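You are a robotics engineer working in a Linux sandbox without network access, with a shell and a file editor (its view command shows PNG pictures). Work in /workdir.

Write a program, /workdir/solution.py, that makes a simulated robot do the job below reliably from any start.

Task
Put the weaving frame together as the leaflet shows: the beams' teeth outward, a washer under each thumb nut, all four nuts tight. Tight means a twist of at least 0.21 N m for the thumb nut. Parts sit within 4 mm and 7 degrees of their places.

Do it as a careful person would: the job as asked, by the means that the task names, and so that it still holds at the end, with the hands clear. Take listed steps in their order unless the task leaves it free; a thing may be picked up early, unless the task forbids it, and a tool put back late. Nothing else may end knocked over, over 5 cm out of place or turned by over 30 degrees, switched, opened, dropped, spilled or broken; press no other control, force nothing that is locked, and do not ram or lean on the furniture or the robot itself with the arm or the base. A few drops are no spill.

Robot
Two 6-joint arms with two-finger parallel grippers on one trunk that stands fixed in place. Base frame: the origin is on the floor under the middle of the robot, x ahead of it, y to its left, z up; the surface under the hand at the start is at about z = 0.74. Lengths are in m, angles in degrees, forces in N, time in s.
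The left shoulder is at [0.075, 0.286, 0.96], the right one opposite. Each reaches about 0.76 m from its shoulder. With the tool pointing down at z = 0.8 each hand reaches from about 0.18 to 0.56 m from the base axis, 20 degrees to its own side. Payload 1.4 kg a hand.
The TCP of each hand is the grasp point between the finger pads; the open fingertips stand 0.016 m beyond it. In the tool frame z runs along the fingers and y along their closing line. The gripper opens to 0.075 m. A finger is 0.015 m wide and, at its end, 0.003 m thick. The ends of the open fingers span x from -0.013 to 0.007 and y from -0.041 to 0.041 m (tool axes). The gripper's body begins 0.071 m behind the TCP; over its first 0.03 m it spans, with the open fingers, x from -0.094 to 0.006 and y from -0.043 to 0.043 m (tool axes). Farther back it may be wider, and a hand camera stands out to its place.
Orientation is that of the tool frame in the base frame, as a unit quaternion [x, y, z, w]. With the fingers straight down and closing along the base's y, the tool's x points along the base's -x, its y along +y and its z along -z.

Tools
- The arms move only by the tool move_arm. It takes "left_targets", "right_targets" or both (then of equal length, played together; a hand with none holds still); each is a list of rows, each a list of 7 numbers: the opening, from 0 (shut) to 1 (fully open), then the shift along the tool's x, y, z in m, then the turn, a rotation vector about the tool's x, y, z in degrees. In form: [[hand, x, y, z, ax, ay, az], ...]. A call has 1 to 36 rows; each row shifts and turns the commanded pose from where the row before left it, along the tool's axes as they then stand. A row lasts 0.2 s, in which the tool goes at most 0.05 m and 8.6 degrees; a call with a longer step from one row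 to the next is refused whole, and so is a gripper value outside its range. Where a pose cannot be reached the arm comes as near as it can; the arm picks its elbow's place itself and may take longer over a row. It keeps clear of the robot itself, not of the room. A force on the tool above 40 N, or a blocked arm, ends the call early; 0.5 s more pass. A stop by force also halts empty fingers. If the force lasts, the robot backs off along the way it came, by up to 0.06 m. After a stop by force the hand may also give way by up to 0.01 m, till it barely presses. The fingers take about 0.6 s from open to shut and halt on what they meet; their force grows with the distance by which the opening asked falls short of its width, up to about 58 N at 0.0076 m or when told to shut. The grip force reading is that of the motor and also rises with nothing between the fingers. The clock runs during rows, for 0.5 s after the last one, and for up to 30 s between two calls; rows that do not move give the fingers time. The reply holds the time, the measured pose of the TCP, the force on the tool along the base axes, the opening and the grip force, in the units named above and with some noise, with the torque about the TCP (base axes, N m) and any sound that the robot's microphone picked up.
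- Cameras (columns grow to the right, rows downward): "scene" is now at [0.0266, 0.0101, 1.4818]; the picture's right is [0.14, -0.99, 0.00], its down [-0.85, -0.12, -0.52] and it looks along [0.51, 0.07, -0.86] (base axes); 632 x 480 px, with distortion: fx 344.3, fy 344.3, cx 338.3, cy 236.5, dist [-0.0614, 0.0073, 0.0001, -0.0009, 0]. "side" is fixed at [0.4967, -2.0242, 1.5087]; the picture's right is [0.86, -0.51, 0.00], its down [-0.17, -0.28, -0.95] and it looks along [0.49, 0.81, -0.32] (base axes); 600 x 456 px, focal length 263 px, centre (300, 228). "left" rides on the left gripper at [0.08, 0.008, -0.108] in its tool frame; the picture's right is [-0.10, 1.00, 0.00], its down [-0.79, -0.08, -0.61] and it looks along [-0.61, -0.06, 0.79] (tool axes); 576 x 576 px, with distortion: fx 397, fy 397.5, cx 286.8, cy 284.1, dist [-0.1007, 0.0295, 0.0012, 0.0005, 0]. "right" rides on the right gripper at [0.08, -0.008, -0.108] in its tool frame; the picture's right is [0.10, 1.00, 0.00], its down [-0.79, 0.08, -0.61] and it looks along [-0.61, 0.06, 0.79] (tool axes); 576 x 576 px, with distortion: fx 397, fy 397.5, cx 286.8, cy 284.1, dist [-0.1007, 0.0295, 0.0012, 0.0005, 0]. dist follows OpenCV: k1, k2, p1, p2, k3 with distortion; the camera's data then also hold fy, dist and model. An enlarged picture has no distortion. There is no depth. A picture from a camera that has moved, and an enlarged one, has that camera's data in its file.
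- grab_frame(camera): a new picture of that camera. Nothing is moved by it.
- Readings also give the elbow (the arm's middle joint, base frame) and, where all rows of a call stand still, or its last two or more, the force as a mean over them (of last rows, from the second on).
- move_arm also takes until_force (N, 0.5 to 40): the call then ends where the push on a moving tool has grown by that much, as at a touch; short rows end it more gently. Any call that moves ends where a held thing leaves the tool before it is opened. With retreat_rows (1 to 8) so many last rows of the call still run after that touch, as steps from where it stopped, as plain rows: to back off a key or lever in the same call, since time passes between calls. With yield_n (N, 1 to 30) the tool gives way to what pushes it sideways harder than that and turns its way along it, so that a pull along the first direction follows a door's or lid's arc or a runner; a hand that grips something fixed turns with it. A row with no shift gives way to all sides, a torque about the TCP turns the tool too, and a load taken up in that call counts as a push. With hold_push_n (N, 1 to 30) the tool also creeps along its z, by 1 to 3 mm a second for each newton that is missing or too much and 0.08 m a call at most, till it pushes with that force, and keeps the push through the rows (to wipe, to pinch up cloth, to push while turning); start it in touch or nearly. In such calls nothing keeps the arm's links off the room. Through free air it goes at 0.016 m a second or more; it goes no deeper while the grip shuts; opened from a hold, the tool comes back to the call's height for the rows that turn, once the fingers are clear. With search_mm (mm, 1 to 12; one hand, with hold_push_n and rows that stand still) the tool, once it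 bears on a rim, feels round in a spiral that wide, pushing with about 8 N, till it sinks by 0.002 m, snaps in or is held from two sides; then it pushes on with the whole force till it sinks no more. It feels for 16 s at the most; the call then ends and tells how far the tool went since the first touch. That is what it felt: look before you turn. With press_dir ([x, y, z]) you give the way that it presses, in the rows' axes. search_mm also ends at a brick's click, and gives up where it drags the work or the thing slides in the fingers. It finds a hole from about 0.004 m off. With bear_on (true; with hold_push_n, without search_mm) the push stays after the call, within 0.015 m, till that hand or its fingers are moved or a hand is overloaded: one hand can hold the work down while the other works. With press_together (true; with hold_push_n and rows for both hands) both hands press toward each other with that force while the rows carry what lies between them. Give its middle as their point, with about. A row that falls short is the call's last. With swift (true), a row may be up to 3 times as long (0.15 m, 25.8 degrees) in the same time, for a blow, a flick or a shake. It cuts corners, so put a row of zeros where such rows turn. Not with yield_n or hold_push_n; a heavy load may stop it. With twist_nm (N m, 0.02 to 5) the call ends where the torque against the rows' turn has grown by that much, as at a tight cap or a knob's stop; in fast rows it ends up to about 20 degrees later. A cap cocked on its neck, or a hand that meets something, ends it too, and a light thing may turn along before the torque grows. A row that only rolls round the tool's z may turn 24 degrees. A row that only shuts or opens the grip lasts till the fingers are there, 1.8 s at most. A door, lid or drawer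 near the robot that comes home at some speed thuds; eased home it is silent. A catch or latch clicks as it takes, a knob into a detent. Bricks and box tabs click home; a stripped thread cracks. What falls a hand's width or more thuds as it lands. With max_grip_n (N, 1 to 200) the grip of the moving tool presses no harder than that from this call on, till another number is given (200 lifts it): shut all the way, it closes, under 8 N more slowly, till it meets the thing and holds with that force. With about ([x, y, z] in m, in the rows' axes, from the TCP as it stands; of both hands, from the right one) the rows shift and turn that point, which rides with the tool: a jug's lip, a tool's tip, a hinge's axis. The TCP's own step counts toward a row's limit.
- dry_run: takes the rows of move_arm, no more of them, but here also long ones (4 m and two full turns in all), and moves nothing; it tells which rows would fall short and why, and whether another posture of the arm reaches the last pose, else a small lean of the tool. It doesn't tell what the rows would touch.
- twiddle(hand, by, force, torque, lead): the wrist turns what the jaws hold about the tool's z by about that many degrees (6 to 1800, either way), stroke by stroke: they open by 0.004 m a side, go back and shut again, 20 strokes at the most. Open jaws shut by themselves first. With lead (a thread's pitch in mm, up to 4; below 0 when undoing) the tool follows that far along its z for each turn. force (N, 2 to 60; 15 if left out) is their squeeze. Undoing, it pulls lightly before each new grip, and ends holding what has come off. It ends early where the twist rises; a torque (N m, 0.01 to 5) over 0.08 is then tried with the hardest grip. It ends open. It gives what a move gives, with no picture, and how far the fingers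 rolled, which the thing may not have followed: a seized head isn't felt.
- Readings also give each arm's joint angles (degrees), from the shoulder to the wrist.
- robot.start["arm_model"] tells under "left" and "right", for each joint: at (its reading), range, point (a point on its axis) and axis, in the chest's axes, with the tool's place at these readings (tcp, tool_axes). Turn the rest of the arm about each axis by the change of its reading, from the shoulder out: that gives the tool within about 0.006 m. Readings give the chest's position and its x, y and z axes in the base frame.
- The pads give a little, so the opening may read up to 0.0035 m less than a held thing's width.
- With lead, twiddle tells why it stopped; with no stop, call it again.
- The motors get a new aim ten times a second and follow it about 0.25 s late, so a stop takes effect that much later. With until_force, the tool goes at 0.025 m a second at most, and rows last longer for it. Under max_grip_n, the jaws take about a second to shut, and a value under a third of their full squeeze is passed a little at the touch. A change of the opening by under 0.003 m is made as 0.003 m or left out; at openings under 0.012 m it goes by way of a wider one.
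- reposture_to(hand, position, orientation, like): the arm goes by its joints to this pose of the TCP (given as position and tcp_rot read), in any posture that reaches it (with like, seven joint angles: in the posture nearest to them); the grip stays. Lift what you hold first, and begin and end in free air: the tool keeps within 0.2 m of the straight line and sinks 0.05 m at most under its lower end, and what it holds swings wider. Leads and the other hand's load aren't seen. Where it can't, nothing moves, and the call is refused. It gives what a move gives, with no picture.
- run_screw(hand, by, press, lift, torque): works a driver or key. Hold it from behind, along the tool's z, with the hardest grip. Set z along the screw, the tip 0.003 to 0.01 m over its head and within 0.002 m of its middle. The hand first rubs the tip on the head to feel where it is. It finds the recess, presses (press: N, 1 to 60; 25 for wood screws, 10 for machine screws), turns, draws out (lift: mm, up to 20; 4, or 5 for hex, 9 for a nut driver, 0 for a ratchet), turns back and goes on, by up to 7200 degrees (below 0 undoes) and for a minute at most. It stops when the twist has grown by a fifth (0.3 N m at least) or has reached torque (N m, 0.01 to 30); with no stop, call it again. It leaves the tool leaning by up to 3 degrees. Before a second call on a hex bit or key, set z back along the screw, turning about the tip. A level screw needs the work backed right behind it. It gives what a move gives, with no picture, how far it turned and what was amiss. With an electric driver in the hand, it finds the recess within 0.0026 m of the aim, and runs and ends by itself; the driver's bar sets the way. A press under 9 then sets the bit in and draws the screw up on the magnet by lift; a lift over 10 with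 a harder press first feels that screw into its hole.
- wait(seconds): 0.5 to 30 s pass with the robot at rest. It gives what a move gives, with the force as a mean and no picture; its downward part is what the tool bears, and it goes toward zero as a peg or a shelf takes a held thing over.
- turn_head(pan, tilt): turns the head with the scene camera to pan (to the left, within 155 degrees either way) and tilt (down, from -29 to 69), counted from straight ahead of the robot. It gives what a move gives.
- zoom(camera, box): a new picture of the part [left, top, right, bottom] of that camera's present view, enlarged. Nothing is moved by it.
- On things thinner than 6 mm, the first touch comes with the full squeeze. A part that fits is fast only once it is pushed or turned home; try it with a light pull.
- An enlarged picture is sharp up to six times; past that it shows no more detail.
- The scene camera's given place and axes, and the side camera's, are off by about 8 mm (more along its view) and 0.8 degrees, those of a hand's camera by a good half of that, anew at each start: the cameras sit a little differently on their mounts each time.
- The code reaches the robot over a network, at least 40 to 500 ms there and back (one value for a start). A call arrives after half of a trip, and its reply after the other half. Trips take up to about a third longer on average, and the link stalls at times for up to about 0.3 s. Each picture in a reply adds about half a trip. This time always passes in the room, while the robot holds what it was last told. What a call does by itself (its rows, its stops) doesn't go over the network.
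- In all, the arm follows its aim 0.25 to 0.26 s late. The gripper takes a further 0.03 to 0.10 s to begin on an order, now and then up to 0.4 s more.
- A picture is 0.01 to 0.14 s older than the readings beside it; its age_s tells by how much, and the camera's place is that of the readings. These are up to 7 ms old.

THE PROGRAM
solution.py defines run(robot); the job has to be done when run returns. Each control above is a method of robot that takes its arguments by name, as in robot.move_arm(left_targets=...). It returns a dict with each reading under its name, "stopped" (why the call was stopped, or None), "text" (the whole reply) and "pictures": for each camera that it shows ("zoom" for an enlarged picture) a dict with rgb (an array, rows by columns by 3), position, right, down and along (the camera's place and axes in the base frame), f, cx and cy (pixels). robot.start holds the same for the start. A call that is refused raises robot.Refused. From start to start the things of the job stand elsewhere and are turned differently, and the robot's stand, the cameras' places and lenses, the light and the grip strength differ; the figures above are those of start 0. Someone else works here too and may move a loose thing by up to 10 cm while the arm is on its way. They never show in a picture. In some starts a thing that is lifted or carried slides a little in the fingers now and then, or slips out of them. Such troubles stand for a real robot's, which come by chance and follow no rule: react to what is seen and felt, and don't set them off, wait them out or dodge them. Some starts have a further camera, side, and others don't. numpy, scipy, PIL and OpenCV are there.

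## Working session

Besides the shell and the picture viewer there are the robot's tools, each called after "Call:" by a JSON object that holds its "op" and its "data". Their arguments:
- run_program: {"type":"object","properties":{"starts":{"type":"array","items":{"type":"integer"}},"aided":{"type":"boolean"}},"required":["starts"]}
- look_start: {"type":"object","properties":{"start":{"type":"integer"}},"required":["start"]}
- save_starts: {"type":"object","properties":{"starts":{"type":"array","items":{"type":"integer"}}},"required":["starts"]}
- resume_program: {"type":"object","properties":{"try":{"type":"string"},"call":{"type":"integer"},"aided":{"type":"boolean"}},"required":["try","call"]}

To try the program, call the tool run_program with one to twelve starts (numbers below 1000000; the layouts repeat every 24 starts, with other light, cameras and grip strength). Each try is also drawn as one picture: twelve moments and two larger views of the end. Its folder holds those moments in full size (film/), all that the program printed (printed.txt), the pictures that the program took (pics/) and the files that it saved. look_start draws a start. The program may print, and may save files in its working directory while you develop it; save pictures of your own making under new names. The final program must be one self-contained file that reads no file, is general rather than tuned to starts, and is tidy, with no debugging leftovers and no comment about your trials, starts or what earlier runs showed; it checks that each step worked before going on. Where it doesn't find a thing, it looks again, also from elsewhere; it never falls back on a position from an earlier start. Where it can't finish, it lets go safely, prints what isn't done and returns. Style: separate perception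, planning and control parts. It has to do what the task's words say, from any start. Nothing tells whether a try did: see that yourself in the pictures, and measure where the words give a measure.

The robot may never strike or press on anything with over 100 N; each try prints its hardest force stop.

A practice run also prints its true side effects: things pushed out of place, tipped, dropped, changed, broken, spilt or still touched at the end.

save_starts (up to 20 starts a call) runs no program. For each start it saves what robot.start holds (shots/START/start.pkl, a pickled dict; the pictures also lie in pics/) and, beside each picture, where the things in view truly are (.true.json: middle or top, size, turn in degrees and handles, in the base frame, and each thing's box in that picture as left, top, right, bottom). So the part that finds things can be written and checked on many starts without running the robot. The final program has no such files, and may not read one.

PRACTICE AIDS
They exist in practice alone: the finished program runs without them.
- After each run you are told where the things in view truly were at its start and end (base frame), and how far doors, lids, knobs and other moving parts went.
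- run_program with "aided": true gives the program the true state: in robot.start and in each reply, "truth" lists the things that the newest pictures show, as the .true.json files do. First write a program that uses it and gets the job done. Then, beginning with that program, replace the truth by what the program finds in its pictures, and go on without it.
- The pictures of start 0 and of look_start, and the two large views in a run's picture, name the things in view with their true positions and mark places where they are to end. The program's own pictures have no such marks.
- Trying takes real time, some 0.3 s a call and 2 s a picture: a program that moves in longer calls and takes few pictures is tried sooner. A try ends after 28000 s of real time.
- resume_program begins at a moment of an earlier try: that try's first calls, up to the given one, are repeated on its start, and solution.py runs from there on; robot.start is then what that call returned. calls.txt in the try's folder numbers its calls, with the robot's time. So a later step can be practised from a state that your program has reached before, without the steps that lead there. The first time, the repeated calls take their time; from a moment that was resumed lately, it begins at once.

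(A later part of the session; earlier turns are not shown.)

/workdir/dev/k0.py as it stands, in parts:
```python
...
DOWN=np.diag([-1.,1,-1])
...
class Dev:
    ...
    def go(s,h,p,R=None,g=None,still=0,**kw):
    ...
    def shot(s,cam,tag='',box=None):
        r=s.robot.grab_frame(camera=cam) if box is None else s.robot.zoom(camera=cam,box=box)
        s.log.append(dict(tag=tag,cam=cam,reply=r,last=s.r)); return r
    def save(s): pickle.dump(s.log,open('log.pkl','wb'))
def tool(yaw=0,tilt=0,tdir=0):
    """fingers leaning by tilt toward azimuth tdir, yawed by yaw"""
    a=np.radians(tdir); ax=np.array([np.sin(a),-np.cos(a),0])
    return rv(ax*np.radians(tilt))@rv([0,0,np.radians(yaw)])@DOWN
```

```bash
cd /workdir; head -32 runs/003_start0/printed.txt; ls runs/003_start0 runs/003_start0/pics; cat > dev/sheet.py <<'EOF'
import sys
from PIL import Image, ImageDraw
def sheet(files,out,cols=3,size=None,rot=False):
    ims=[Image.open(f).convert('RGB') if isinstance(f,str) else Image.fromarray(f) for f in files]
    if rot: ims=[i.rotate(180) for i in ims]
    if size: ims=[i.resize((size,int(size*i.size[1]/i.size[0])),Image.LANCZOS) for i in ims]
    w=max(i.size[0] for i in ims);h=max(i.size[1] for i in ims)
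    W=Image.new('RGB',(w*min(cols,len(ims)),h*((len(ims)+cols-1)//cols)))
    for k,i in enumerate(ims):
        if isinstance(files[k],str): ImageDraw.Draw(i).text((3,3),files[k].split('/')[-1],fill=(255,0,255))
        W.paste(i,((k%cols)*w,(k//cols)*h))
    W.save(out)
if __name__=='__main__':
    a=sys.argv[1:]; sheet(a[3:],a[0],int(a[1]),int(a[2]) or None)
EOF
python3 dev/sheet.py pics/s.png 3 0 $(ls runs/003_start0/pics/0[4-6]*.png | head -6);python3 dev/sheet.py pics/s2.png 3 0 $(ls runs/003_start0/pics/0[4-6]*.png | tail -5)
```

```text
/workdir/runs/003_start0 2
arrive (array([-1.8, -1.3,  0.8]), array([ 0. , -0.1,  0.2])) [-3.9, -0.7, -0.4]
wait (array([-0.9, -1.5,  0.8]), array([-0.2, -0.2,  0.1])) [-1.7, -0.4, -0.1]
0 1 [0.4001, -0.2005, 0.861] [-0.9 -0.5  1. ] [-0.2 -0.2  0.1] [-1.9, 0.0, 0.0] 7.1
0 1 [0.4009, -0.2005, 0.8606] [-1.1 -0.5  0.6] [-0.2 -0.1  0.1] [-3.5, -0.9, 0.3] 7.9
0 1 [0.4025, -0.2003, 0.8607] [-0.5 -0.3  0.7] [-0.2 -0.2  0.1] [-3.0, -1.0, -1.3] 8.7
0 1 [0.4026, -0.2002, 0.8602] [-1.4 -0.2  0.2] [-0.2 -0.2  0.1] [-0.5, 0.0, 0.3] 9.5
0 1 [0.4039, -0.1997, 0.8605] [-1.1  0.3  0.5] [-0.2 -0.2  0.1] [-1.6, -0.9, -0.1] 10.3
0 1 [0.4052, -0.2006, 0.86] [-0.8 -0.6  0. ] [-0.2 -0.2  0. ] [-1.7, 0.0, -0.2] 11.1
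0 1 [0.4066, -0.2, 0.8593] [-0.4  0.  -0.7] [-0.2 -0.2  0. ] [-2.1, -0.1, -0.4] 11.9
0 -1 [0.4061, -0.1998, 0.8592] [ 0.1  0.2 -0.8] [-0.2 -0.2  0.1] [1.9, 0.1, 0.8] 12.7
0 -1 [0.4061, -0.1998, 0.8592] [ 1.1  0.2 -0.8] [-0.2 -0.2  0.1] [0.4, 0.9, 0.8] 13.5
0 -1 [0.4048, -0.1994, 0.8596] [ 0.8  0.6 -0.4] [-0.2 -0.1  0.1] [1.7, 0.4, 0.0] 14.3
0 -1 [0.4023, -0.2, 0.8588] [-0.7  0.  -1.2] [-0.2  0.   0.2] [1.7, 0.3, -0.4] 15.1
0 -1 [0.4019, -0.2002, 0.8593] [-0.1 -0.2 -0.7] [-0.2  0.   0.2] [2.2, 0.7, 0.6] 15.9
0 -1 [0.4004, -0.2005, 0.8601] [-0.6 -0.5  0.1] [-0.2  0.   0.2] [2.1, 0.8, -0.1] 16.7
0 -1 [0.4003, -0.2005, 0.8601] [ 0.3 -0.5  0.1] [-0.2  0.1  0.2] [1.7, 0.6, -0.3] 17.5
1 1 [0.3999, -0.1997, 0.8596] [-0.1 -0.7 -0.4] [-0.2  0.1  0.2] [2.5, 0.3, 0.3] 18.3
1 1 [0.3996, -0.1978, 0.8594] [-0.4  0.2 -0.6] [-0.2  0.1  0.2] [-1.0, -0.2, -0.9] 19.1
1 1 [0.3996, -0.1971, 0.8593] [-0.4 -0.1 -0.7] [-0.2  0.1  0.2] [-0.5, -1.0, 0.0] 19.9
1 1 [0.3996, -0.197, 0.8593] [-0.4 -1.  -0.7] [-0.2  0.   0.2] [-0.7, 0.9, -0.6] 20.7
1 1 [0.3997, -0.1954, 0.8603] [-0.3 -0.4  0.3] [-0.2 -0.1  0.2] [-0.8, 0.1, -0.4] 21.4
1 1 [0.4, -0.1945, 0.8604] [ 0.  -0.5  0.4] [-0.2 -0.1  0.2] [-0.1, 0.5, 0.2] 22.2
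1 1 [0.4004, -0.1934, 0.8606] [ 0.4 -0.4  0.6] [-0.1 -0.2  0.2] [-1.5, -0.9, -0.2] 23.1
1 -1 [0.4005, -0.1934, 0.8606] [0.5 0.6 0.6] [-0.1 -0.2  0.2] [-1.3, -1.2, 0.9] 23.9
1 -1 [0.3998, -0.1942, 0.8599] [-0.2  0.8 -0.1] [-0.2 -0.1  0.1] [1.3, 0.0, -0.6] 24.6
1 -1 [0.3994, -0.1955, 0.8596] [-0.6  0.5 -0.4] [-0.2  0.1  0. ] [-0.7, 0.3, 0.0] 25.4
1 -1 [0.3993, -0.1963, 0.8593] [-0.7  0.7 -0.7] [-0.2  0.1 -0.1] [1.7, 0.7, 0.3] 26.2
1 -1 [0.3987, -0.1982, 0.8593] [-1.3 -0.2 -0.7] [-0.2  0.1 -0.1] [1.4, 1.0, -0.4] 27.1
1 -1 [0.3989, -0.1997, 0.8599] [-1.1 -0.7 -0.1] [-0.2  0.1  0. ] [1.5, 0.3, -0.1] 27.9
1 -1 [0.3992, -0.2002, 0.8598] [-0.8 -0.2 -0.2] [-0.2  0.1  0. ] [-0.7, 0.3, -0.2] 28.7
2 1 [0.4001, -0.2007, 0.8609] [ 0.1 -0.7 -0.1] [-0.2  0.   0. ] [-1.1, -1.3, -0.4] 29.5
runs/003_start0:
calls.txt
film
film.png
log.pkl
pics
printed.txt
solution.py

runs/003_start0/pics:
000_left.json
000_left.png
000_right.json
000_right.png
000_scene.json
000_scene.png
000_side.json
000_side.png
053_right.json
053_right.png
055_right.json
055_right.png
057_right.json
057_right.png
059_right.json
059_right.png
063_left.json
063_left.png
065_left.json
065_left.png
068_left.json
068_left.png
070_left.json
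070_left.png
073_left.json
073_left.png
075_left.json
075_left.png
077_left.json
077_left.png
```

View /workdir/pics/s.png

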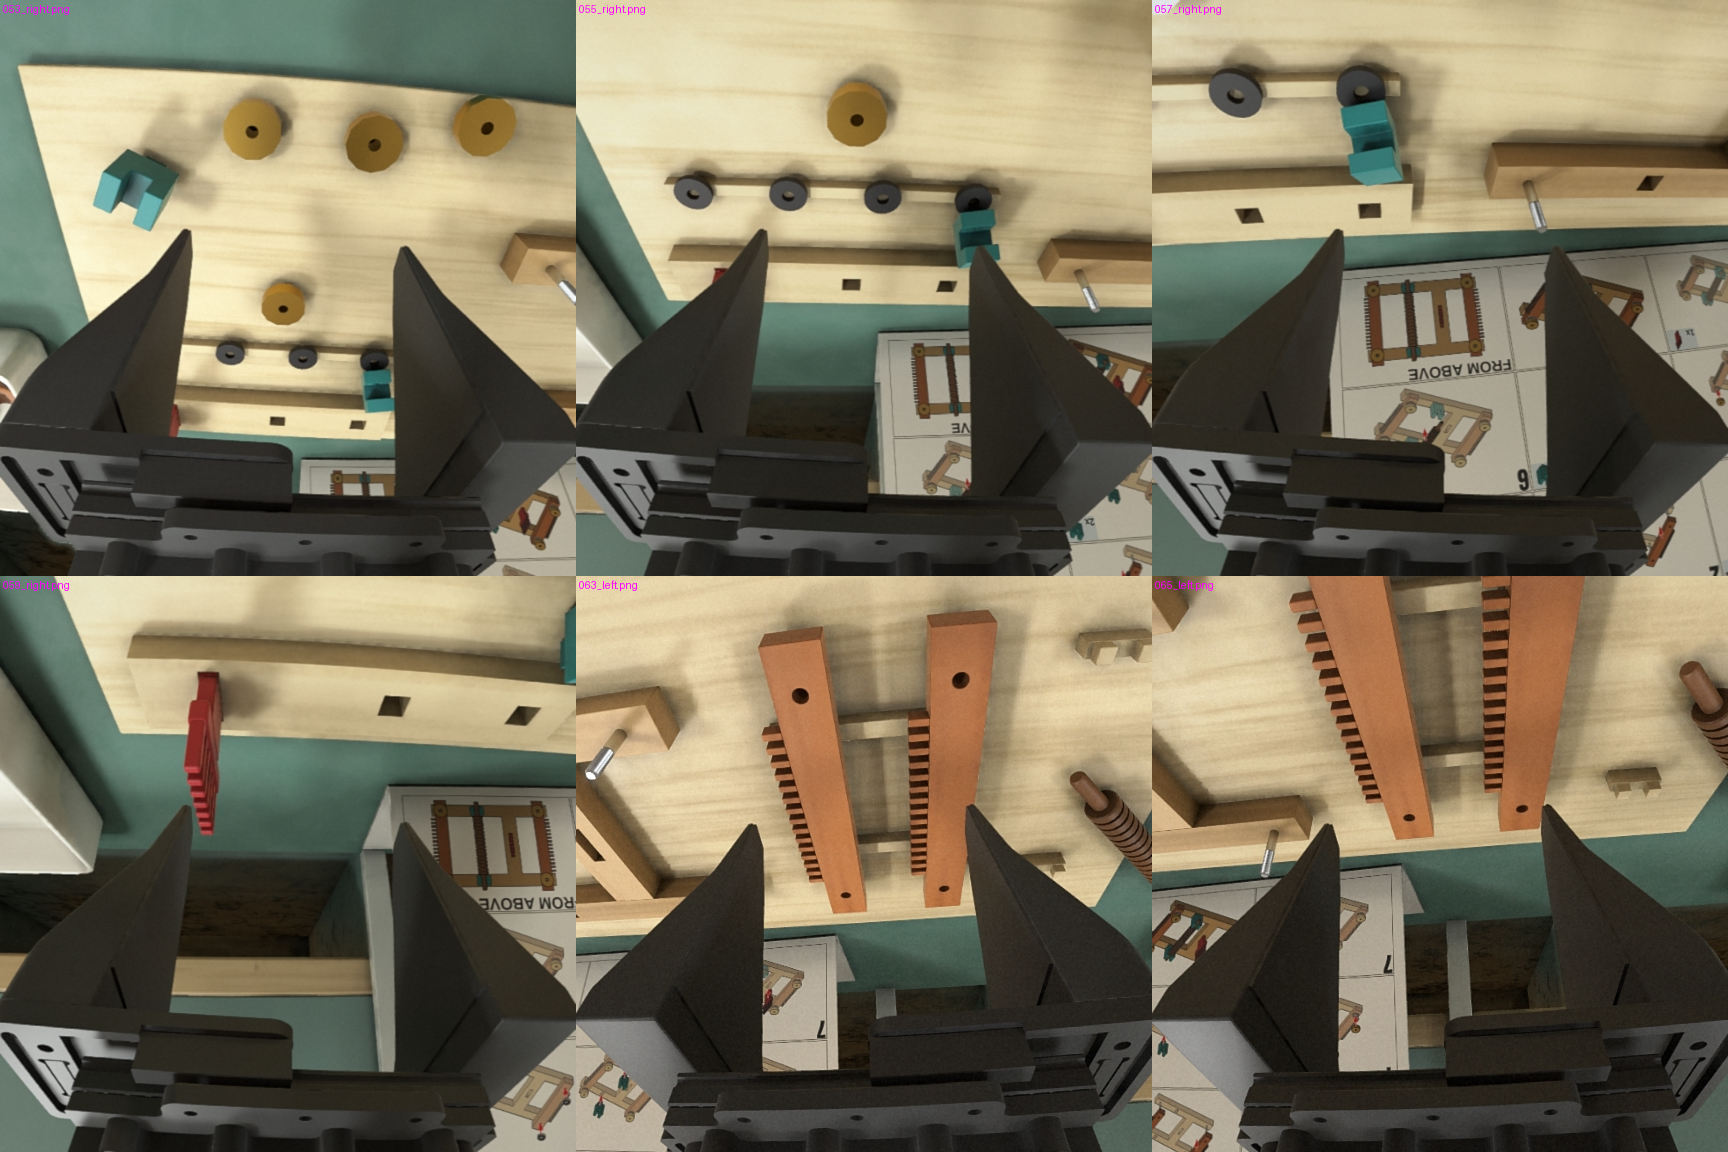

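View /workdir/pics/s2.png

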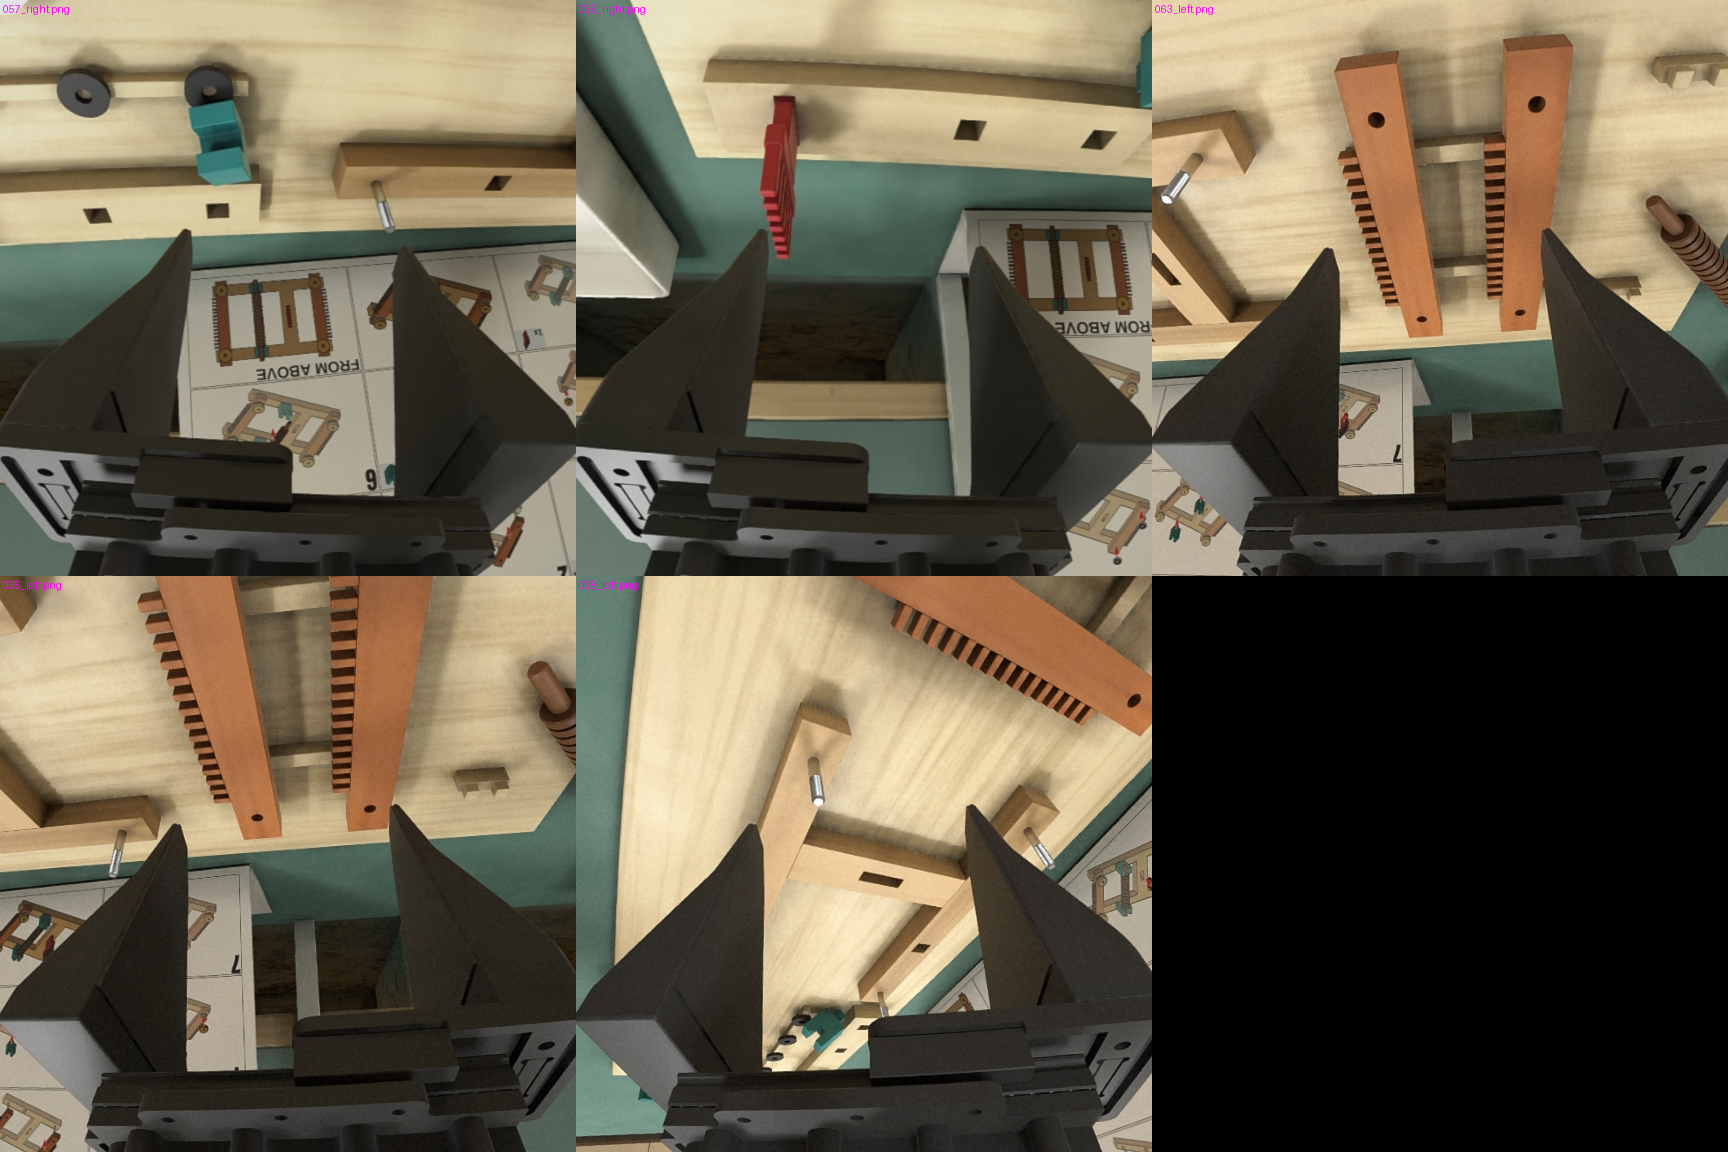

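```bash
cd /workdir
cat > solution.py <<'EOF'
import sys,os,time; sys.path.insert(0,'/workdir/dev')
from k0 import *
def run(robot):
    d=Dev(robot)
    d.go('left',[0.22,0.45,1.0],DOWN); d.go('right',[0.22,-0.45,1.0],DOWN)
    r=d.shot('scene','s'); c=r['pictures']['scene']
    tr=r['truth']; B=[t for t in tr if t['name']=='weaving frame board'][0]['centre']
    def px(p):
        q=np.array(p)-c['position']; x=q@c['right']/(q@c['along']); y=q@c['down']/(q@c['along']); k=1+c['dist'][0]*(x*x+y*y)
        return c['cx']+c['f']*x*k, c['cy']+c['f']*y*k
    for dx,dy in [(0,0.37),(0,0.23),(0.0,0.08),(0.0,-0.08),(0.07,-0.23),(0.07,-0.35),(-0.08,-0.3)]:
        u,v=px([B[0]+dx,B[1]+dy,0.76]); d.shot('scene','z',[int(u-60),int(v-46),int(u+60),int(v+46)])
    def az(h,x,y): return np.degrees(np.arctan2(y-(0.3 if h=='left' else -0.3),x-0.06))
    for dx,dy,z,t,yaw in [(-0.03,-0.25,0.86,10,0),(0.05,-0.22,0.84,25,0),(0.05,-0.33,0.87,25,-50),(0.05,-0.3,0.87,25,60),(0.0,-0.1,0.85,25,20),(-0.05,-0.1,0.85,10,80),(-0.1,-0.25,0.83,0,-40),(0.04,-0.05,0.85,35,30),(-0.1,-0.3,0.95,0,0)]:
        x,y=B[0]+dx,B[1]+dy; d.go('right',[x,y,z],tool(yaw,t,az('right',x,y))); d.shot('right','r')
    d.go('right',[0.22,-0.45,1.0],DOWN)
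    for dx,dy,z,t,yaw in [(-0.03,0.23,0.85,0,0),(0.0,0.35,0.85,15,0),(0.0,0.35,0.85,15,70),(0,0.24,0.85,10,70),(0,0.2,0.85,10,-70),(0.0,0.05,0.85,20,-20),(-0.05,0.05,0.85,10,-80),(0.05,0.0,0.85,30,-30),(-0.1,0.1,0.95,0,0)]:
        x,y=B[0]+dx,B[1]+dy; d.go('left',[x,y,z],tool(yaw,t,az('left',x,y))); d.shot('left','l')
    # left hand seen by the right camera and the head, several openings
    d.go('left',[0.36,0.1,0.9],tool(0)); d.go('right',[0.33,-0.1,0.9],tool(90,30,90))
    for g in (1,0.4,0):
        d.go('left',[0.36,0.1,0.9],g=g,still=3); d.shot('left','g%s'%g); d.shot('right','side')
    d.go('right',[0.22,-0.45,1.0],DOWN)
    # push on the base's left end
    d.go('left',[B[0]-0.065,B[1]+0.15,0.83],tool(0,10,0)); d.go('left',[B[0]-0.065,B[1]+0.15,0.775]); d.shot('left','p')
    d.go('left',[B[0]-0.065,B[1]+0.115,0.775],until_force=12,step=0.004); print(d.r['text']); d.shot('left','p')
    d.go('left',[B[0]-0.065,B[1]+0.15,0.775]);d.go('left',[B[0]-0.065,B[1]+0.15,0.9])
    r=d.shot('scene','e'); print([t for t in r['truth'] if 'base' in t['name']])
    d.save()
EOF
```

```text
(no output)
```

Call:
{"op": "run_program", "data": {"starts": [11,2], "aided": true}}

```text
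start 11: the program crashed; ended at 5 s after 3 calls; force stops 0; side effects: none; picture: runs/004_start11/film.png
truly, at the start (base frame, m): toothed warp beam middle [0.46, 0.22, 0.767], turned -90.0 degrees; heddle block middle [0.57, -0.18, 0.776], turned -90.0 degrees; toothed warp beam middle [0.46, 0.29, 0.767], turned -90.0 degrees; heddle block middle [0.433, -0.284, 0.772], turned 15.0 degrees; grooved heddle bar middle [0.479, 0.4, 0.76], turned -64.0 degrees; weaving comb middle [0.57, -0.34, 0.789], turned -90.0 degrees; thick washer middle [0.495, -0.18, 0.759], turned -90.0 degrees; thick washer middle [0.495, -0.235, 0.759], turned -90.0 degrees; thick washer middle [0.495, -0.29, 0.759], turned -90.0 degrees; thick washer middle [0.495, -0.345, 0.759], turned -90.0 degrees; thumb nut middle [0.316, -0.217, 0.756], turned -46.0 degrees; thumb nut middle [0.423, -0.203, 0.756], turned 42.0 degrees; thumb nut middle [0.348, -0.317, 0.756], turned -98.0 degrees; thumb nut middle [0.448, -0.348, 0.756], turned -121.0 degrees; frame base middle [0.47, 0.02, 0.776], turned -90.0 degrees; weaving frame board middle [0.46, 0.02, 0.754], turned -90.0 degrees
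truly, at the end (base frame, m): toothed warp beam middle [0.46, 0.22, 0.767], turned -90.0 degrees; heddle block middle [0.57, -0.18, 0.776], turned -90.0 degrees; toothed warp beam middle [0.46, 0.29, 0.767], turned -90.0 degrees; heddle block middle [0.433, -0.284, 0.772], turned 15.0 degrees; grooved heddle bar middle [0.479, 0.4, 0.76], turned -64.0 degrees; weaving comb middle [0.57, -0.34, 0.789], turned -90.0 degrees; thick washer middle [0.495, -0.18, 0.759], turned -90.0 degrees; thick washer middle [0.495, -0.235, 0.759], turned -90.0 degrees; thick washer middle [0.495, -0.29, 0.759], turned -90.0 degrees; thick washer middle [0.495, -0.345, 0.759], turned -90.0 degrees; thumb nut middle [0.316, -0.217, 0.756], turned -46.0 degrees; thumb nut middle [0.423, -0.203, 0.756], turned 42.0 degrees; thumb nut middle [0.348, -0.317, 0.756], turned -98.0 degrees; thumb nut middle [0.448, -0.348, 0.756], turned -121.0 degrees
Traceback (most recent call last):
  File "solution.py", line 7, in run
    tr=r['truth']; B=[t for t in tr if t['name']=='weaving frame board'][0]['centre']
                     ~~~~~~~~~~~~~~~~~~~~~~~~~~~~~~~~~~~~~~~~~~~~~~~~~~~^^^
IndexError: list index out of range

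start 2: the program crashed; ended at 5 s after 3 calls; force stops 0; side effects: none; picture: runs/004_start2/film.png
truly, at the start (base frame, m): toothed warp beam middle [0.41, 0.22, 0.767], turned -90.0 degrees; heddle block middle [0.509, -0.391, 0.772], turned -5.0 degrees; toothed warp beam middle [0.41, 0.29, 0.767], turned -90.0 degrees; heddle block middle [0.428, -0.384, 0.772], turned -87.0 degrees; grooved heddle bar middle [0.384, 0.42, 0.76], turned -95.0 degrees; weaving comb middle [0.52, -0.34, 0.789], turned -90.0 degrees; thick washer middle [0.445, -0.18, 0.759], turned -90.0 degrees; thick washer middle [0.445, -0.235, 0.759], turned -90.0 degrees; thick washer middle [0.445, -0.29, 0.759], turned -90.0 degrees; thick washer middle [0.445, -0.345, 0.759], turned -90.0 degrees; thumb nut middle [0.375, -0.189, 0.756], turned -169.0 degrees; thumb nut middle [0.406, -0.142, 0.756], turned 0.0 degrees; thumb nut middle [0.284, -0.29, 0.756], turned -98.0 degrees; thumb nut middle [0.303, -0.368, 0.756], turned 2.0 degrees; frame base middle [0.42, 0.02, 0.776], turned -90.0 degrees; weaving frame board middle [0.41, 0.02, 0.754], turned -90.0 degrees
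truly, at the end (base frame, m): toothed warp beam middle [0.41, 0.22, 0.767], turned -90.0 degrees; heddle block middle [0.509, -0.391, 0.772], turned -5.0 degrees; toothed warp beam middle [0.41, 0.29, 0.767], turned -90.0 degrees; heddle block middle [0.428, -0.384, 0.772], turned -87.0 degrees; grooved heddle bar middle [0.384, 0.42, 0.76], turned -95.0 degrees; weaving comb middle [0.52, -0.34, 0.789], turned -90.0 degrees; thick washer middle [0.445, -0.18, 0.759], turned -90.0 degrees; thick washer middle [0.445, -0.235, 0.759], turned -90.0 degrees; thick washer middle [0.445, -0.29, 0.759], turned -90.0 degrees; thick washer middle [0.445, -0.345, 0.759], turned -90.0 degrees; thumb nut middle [0.375, -0.189, 0.756], turned -169.0 degrees; thumb nut middle [0.406, -0.142, 0.756], turned 0.0 degrees; thumb nut middle [0.284, -0.29, 0.756], turned -98.0 degrees; thumb nut middle [0.303, -0.368, 0.756], turned 2.0 degrees
Traceback (most recent call last):
  File "solution.py", line 7, in run
    tr=r['truth']; B=[t for t in tr if t['name']=='weaving frame board'][0]['centre']
                     ~~~~~~~~~~~~~~~~~~~~~~~~~~~~~~~~~~~~~~~~~~~~~~~~~~~^^^
IndexError: list index out of range
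```

```bash
cd /workdir; sed -i "s/tr=r\['truth'\]/tr=robot.start['truth']/" solution.py
```

```text
(no output)
```

Call:
{"op": "run_program", "data": {"starts": [11], "aided": true}}

```text
start 11: the program ran to its end; ended at 88 s after 67 calls; force stops 0; side effects: none; picture: runs/005_start11/film.png
truly, at the start (base frame, m): toothed warp beam middle [0.46, 0.22, 0.767], turned -90.0 degrees; heddle block middle [0.57, -0.18, 0.776], turned -90.0 degrees; toothed warp beam middle [0.46, 0.29, 0.767], turned -90.0 degrees; heddle block middle [0.433, -0.284, 0.772], turned 15.0 degrees; grooved heddle bar middle [0.479, 0.4, 0.76], turned -64.0 degrees; weaving comb middle [0.57, -0.34, 0.789], turned -90.0 degrees; thick washer middle [0.495, -0.18, 0.759], turned -90.0 degrees; thick washer middle [0.495, -0.235, 0.759], turned -90.0 degrees; thick washer middle [0.495, -0.29, 0.759], turned -90.0 degrees; thick washer middle [0.495, -0.345, 0.759], turned -90.0 degrees; thumb nut middle [0.316, -0.217, 0.756], turned -46.0 degrees; thumb nut middle [0.423, -0.203, 0.756], turned 42.0 degrees; thumb nut middle [0.348, -0.317, 0.756], turned -98.0 degrees; thumb nut middle [0.448, -0.348, 0.756], turned -121.0 degrees; frame base middle [0.47, 0.02, 0.776], turned -90.0 degrees; weaving frame board middle [0.46, 0.02, 0.754], turned -90.0 degrees
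truly, at the end (base frame, m): toothed warp beam middle [0.46, 0.22, 0.767], turned -90.0 degrees; heddle block middle [0.57, -0.18, 0.776], turned -90.0 degrees; toothed warp beam middle [0.46, 0.29, 0.767], turned -90.0 degrees; heddle block middle [0.433, -0.284, 0.772], turned 15.0 degrees; grooved heddle bar middle [0.481, 0.396, 0.76], turned -64.0 degrees; weaving comb middle [0.57, -0.34, 0.789], turned -90.0 degrees; thick washer middle [0.495, -0.18, 0.759], turned -90.0 degrees; thick washer middle [0.495, -0.235, 0.759], turned -90.0 degrees; thick washer middle [0.495, -0.29, 0.759], turned -90.0 degrees; thick washer middle [0.495, -0.345, 0.759], turned -90.0 degrees; thumb nut middle [0.316, -0.217, 0.756], turned -46.0 degrees; thumb nut middle [0.423, -0.203, 0.756], turned 42.0 degrees; thumb nut middle [0.348, -0.317, 0.756], turned -98.0 degrees; thumb nut middle [0.448, -0.348, 0.756], turned -121.0 degrees; frame base middle [0.47, 0.019, 0.776], turned -90.0 degrees; weaving frame board middle [0.46, 0.02, 0.754], turned -90.0 degrees
time_s: 84.2
left_position: [0.3934, 0.1401, 0.7748]
left_tcp_rot: [0.001, 0.996, 0.013, 0.085]
left_contact_force: [-1.3, 2.9, 2.0]
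left_wrist_torque: [0.0, -0.02, -0.02]
left_opening: 0.0
left_grip_force: 46.3
left_joint angles: [25.2, 36.0, 0.0, 105.4, 30.4, 95.4, 24.7]
left_elbow: [0.2189, 0.225, 1.174]
right_position: [0.2197, -0.4511, 0.9995]
right_tcp_rot: [-0.001, 1.0, 0.001, 0.003]
right_contact_force: [-0.7, 1.2, -0.1]
right_wrist_torque: [-0.02, -0.01, 0.02]
right_opening: 0.075
right_grip_force: 0.1
right_joint angles: [-36.7, -4.2, 0.0, 104.1, 79.9, 89.7, -36.8]
right_elbow: [0.0608, -0.3011, 1.2229]
left joints allow a turn about the tool's z of: [150.0, -90.0]
chest position: [-0.0001, 0.0001, 0.9599]
chest axes: [[1.0, 0.0, 0.0], [0.0, 1.0, 0.0], [0.0, 0.0, 1.0]]
head pan, tilt: [4.0, 60.2]
[{'name': 'frame base', 'centre': [0.47, 0.019, 0.776], 'size': [0.26, 0.176, 0.054], 'yaw': -90.0, 'tilt': 0, 'foot_top_z': [0.749, 0.803]}]
```

```bash
cd /workdir; ls runs/005_start11/pics/*.png | xargs -n1 basename | tr '\n' ' '; python3 dev/sheet.py pics/s.png 3 0 $(ls runs/005_start11/pics/*zoom.png | sed -n '1,2p;4,7p'); python3 dev/sheet.py pics/s2.png 3 500 $(ls runs/005_start11/pics/0*_{left,right}.png | tail -8 | sed -n '1,2p;5,8p')
```

```text
000_left.png 000_right.png 000_scene.png 000_side.png 003_scene.png 004_zoom.png 005_zoom.png 006_zoom.png 007_zoom.png 008_zoom.png 009_zoom.png 010_zoom.png 013_right.png 015_right.png 017_right.png 020_right.png 022_right.png 025_right.png 027_right.png 030_right.png 032_right.png 036_left.png 038_left.png 041_left.png 043_left.png 046_left.png 048_left.png 051_left.png 053_left.png 056_left.png 061_left.png 062_right.png 064_left.png 065_right.png 068_left.png 069_right.png 074_left.png 077_left.png 080_scene.png 
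```

View /workdir/pics/s.png

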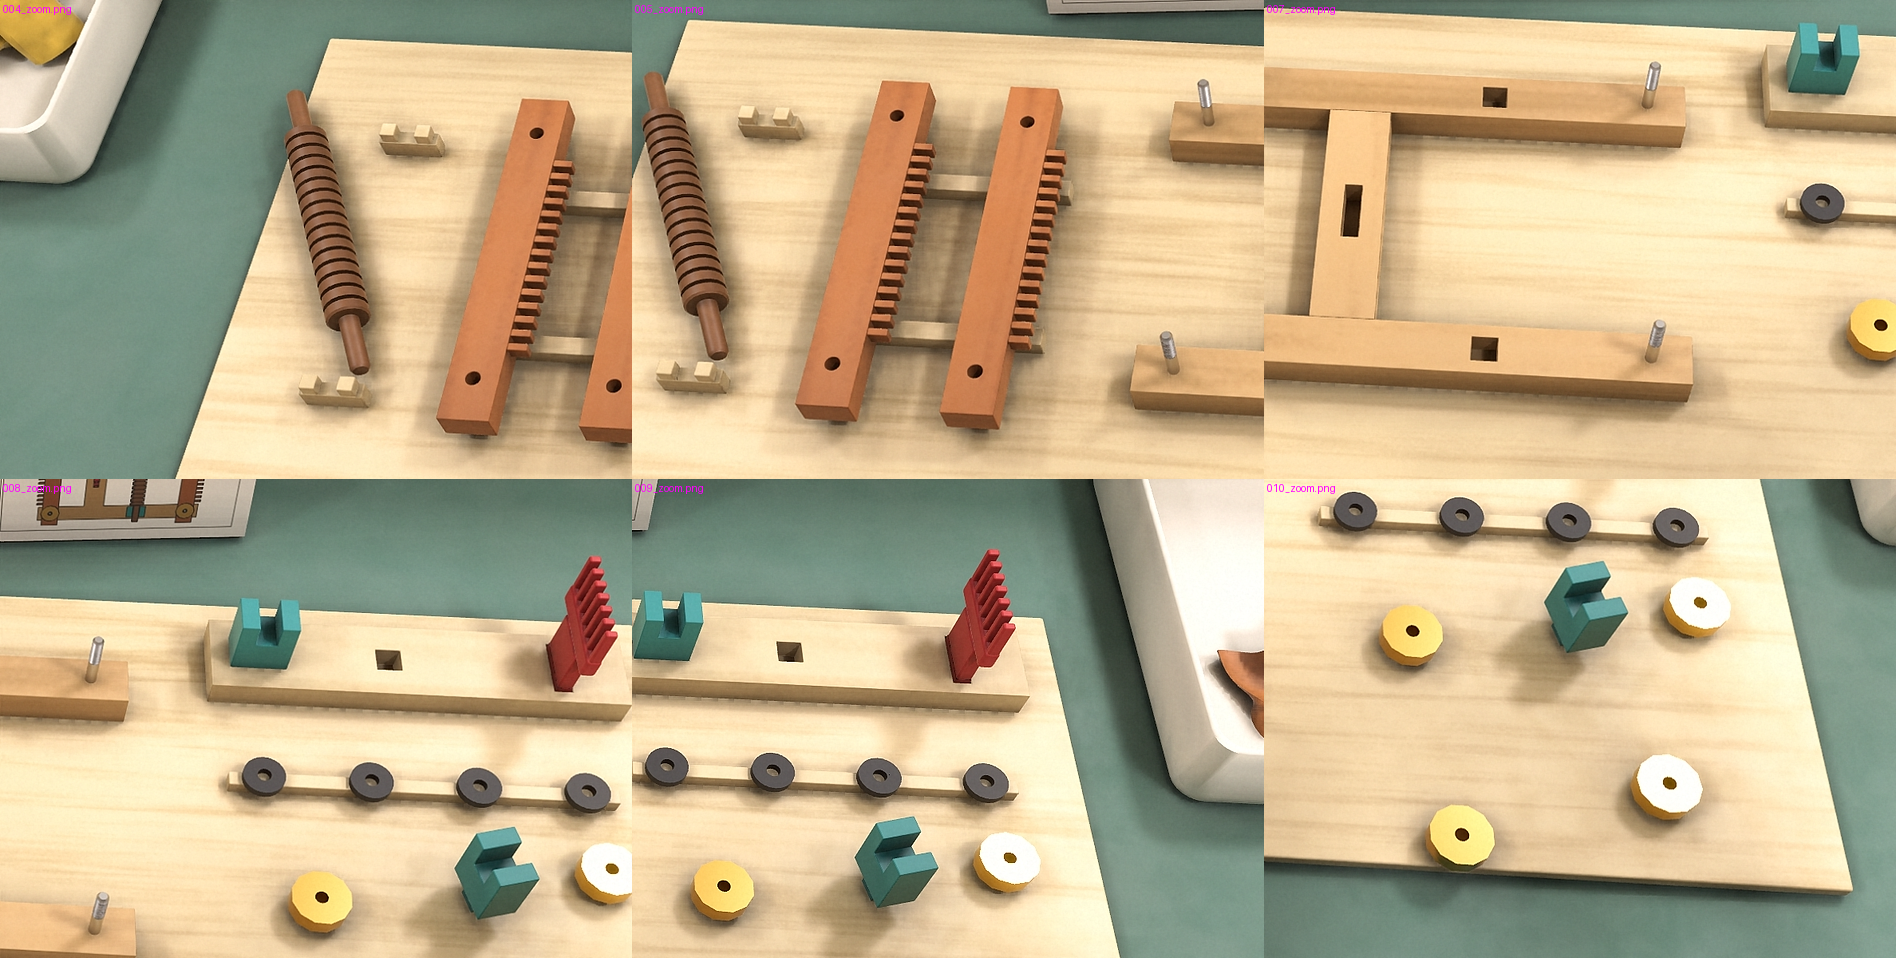

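```bash
cd /workdir; p=runs/005_start11/pics; python3 dev/sheet.py pics/s2.png 3 0 $p/062_right.png $p/069_right.png $p/068_left.png $p/074_left.png $p/043_left.png $p/017_right.png
```

```text
(no output)
```

View /workdir/pics/s2.png

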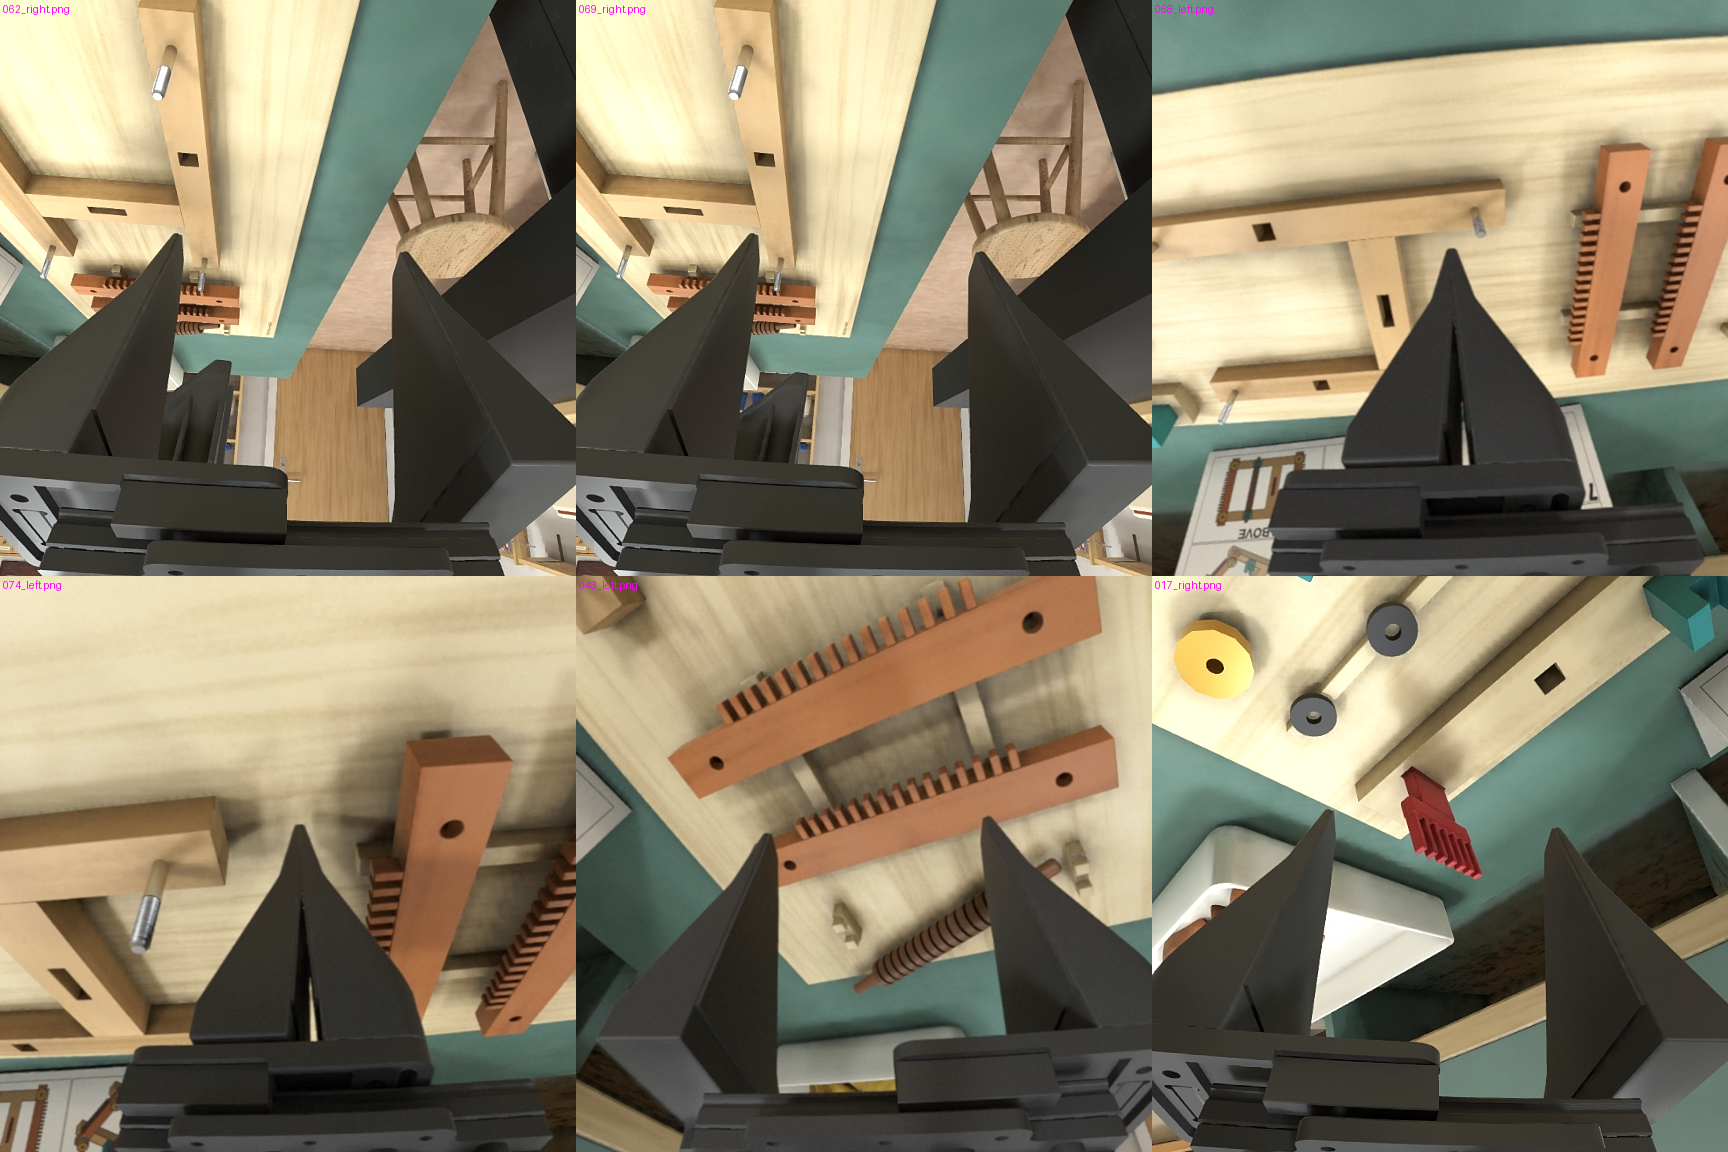

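```bash
cd /workdir; cat > dev/bp.py <<'EOF'
import json,numpy as np
def bp(n,u,v,z):
    c=json.load(open(f'runs/005_start11/pics/{n}_zoom.json'))
    d=np.array(c['along'])+np.array(c['right'])*(u-c['cx'])/c['f']+np.array(c['down'])*(v-c['cy'])/c['f']
    p=np.array(c['position']); return p+d*(z-p[2])/d[2]
def show(name,n,u,v,z,ref=(0,0)): 
    p=bp(n,u,v,z); print(name,np.round((p[:2]-[0.46,0.02])*1000,1))
for a in [('board far-left','004',331,39,.749),('board near right','010',1852-1264,889-479,.749),('board far right','009',1044-632,618-479,.749),
 ('washer1','008',264,775-479,.761),('washer4','008',588,791-479,.761),
 ('beam2 hole far','004',537,133,.775),('beam2 hole near','004',473,378,.775),('beam2 c','004',522,99,.775),('beam2 c','004',569,101,.775),('beam2 c','004',437,417,.775),('beam2 c','004',493,420,.775),
 ('tooth tip far','004',573,162,.773),('tooth tip near','004',528,349,.773),
 ('beamrail end far','005',1072-632,183,.759),('beamrail end near','005',1041-632,335,.759),('beamrail mid','005',950-632,176,.759),('beamrail mid','005',950-632,190,.759),('beamrail mid','005',920-632,322,.759),('beamrail mid','005',920-632,336,.759),
 ('cradle far','004',382,136,.755),('cradle far','004',445,140,.755),('cradle near','004',301,392,.755),('cradle near','004',369,395,.755),
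 ('base far R far','007',1686-1264,87,.767),('base far R near','007',1686-1264,123,.767),('base far R bottom','007',1683-1264,146,.749),('base near R far','007',1692-1264,337,.767),('base near R near','007',1693-1264,381,.767),('bottom','007',1689-1264,401,.749),
 ('stud foot','007',1648-1264,106,.767),('stud top','007',1655-1264,65,.803),('stud foot','007',1653-1264,359,.767),
 ('mort','007',1484-1264,87,.767),('mort','007',1507-1264,108,.767),('mort','007',1472-1264,337,.767),('mort','007',1497-1264,362,.767),
 ('cross','007',1330-1264,110,.767),('cross','007',1390-1264,112,.767),('slot','007',1346-1264,184,.767),('slot','007',1358-1264,237,.767),
 ('holder','008',209,621-479,.767),('holder','008',211,683-479,.767),('holder b','008',209,701-479,.749),('holder','009',1029-632,696-479,.767),('hm','008',377,650-479,.767),('hm','008',402,671-479,.767),
 ('wrail','008',229,772-479,.757),('wrail','008',229,784-479,.757),('wrail','009',1018-632,792-479,.757)]: show(*a)
EOF
python3 dev/bp.py; python3 - <<'EOF'
from PIL import Image
p='/workdir/runs/005_start11/pics/'
ims=[Image.open(p+'004_zoom.png').crop((280,300,540,450)),Image.open(p+'017_right.png').crop((200,170,360,320)),Image.open(p+'074_left.png').crop((330,140,576,340)),Image.open(p+'025_right.png').crop((50,0,350,250))]
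W=Image.new('RGB',(1400,1000))
for k,i in enumerate(ims):
    s=min(700/i.size[0],500/i.size[1]); W.paste(i.resize((int(i.size[0]*s),int(i.size[1]*s)),Image.BICUBIC),((k%2)*700,(k//2)*500))
W.save('/workdir/pics/s.png')
EOF
```

```text
board far-left [144.3 410.7]
board near right [-152.1 -422.3]
board far right [ 153.7 -420.6]
washer1 [  33.4 -201.4]
washer4 [  35.1 -366.1]
beam2 hole far [ 68.5 269.1]
beam2 hole near [-79.  269.1]
beam2 c [ 90.2 281.9]
beam2 c [ 90.6 256.4]
beam2 c [-101.1  281.5]
beam2 c [-100.8  254.3]
tooth tip far [ 52.6 247. ]
tooth tip near [-60.2 246.6]
beamrail end far [ 42.9 174.8]
beamrail end near [-48.3 175.8]
beamrail mid [ 42.8 239.5]
beamrail mid [ 34.1 237.7]
beamrail mid [-45.2 237.2]
beamrail mid [-53.1 235.6]
cradle far [ 74.9 361. ]
cradle far [ 74.6 326.1]
cradle near [-82.6 360.7]
cradle near [-82.  326.6]
base far R far [  96.2 -132.5]
base far R near [  73.1 -132. ]
base far R bottom [  71.  -133.2]
base near R far [ -52.6 -132.7]
base near R near [ -76.2 -132.7]
bottom [ -78.1 -133.6]
stud foot [  82.5 -112.4]
stud top [  82.  -111.2]
stud foot [ -65.8 -113.9]
mort [ 88.8 -26.4]
mort [ 76.2 -38.9]
mort [-59.9 -26.9]
mort [-72.5 -39.4]
cross [68.5 53.2]
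cross [69.4 21.9]
slot [23.3 41. ]
slot [-7.6 32.4]
holder [ 126.2 -176. ]
holder [  85.2 -175.3]
holder b [  86.4 -177.8]
holder [  86.4 -393.8]
hm [ 113.  -264.6]
hm [ 100.  -276.5]
wrail [  36.6 -184.5]
wrail [  29.2 -184.1]
wrail [  32.1 -383.2]
```

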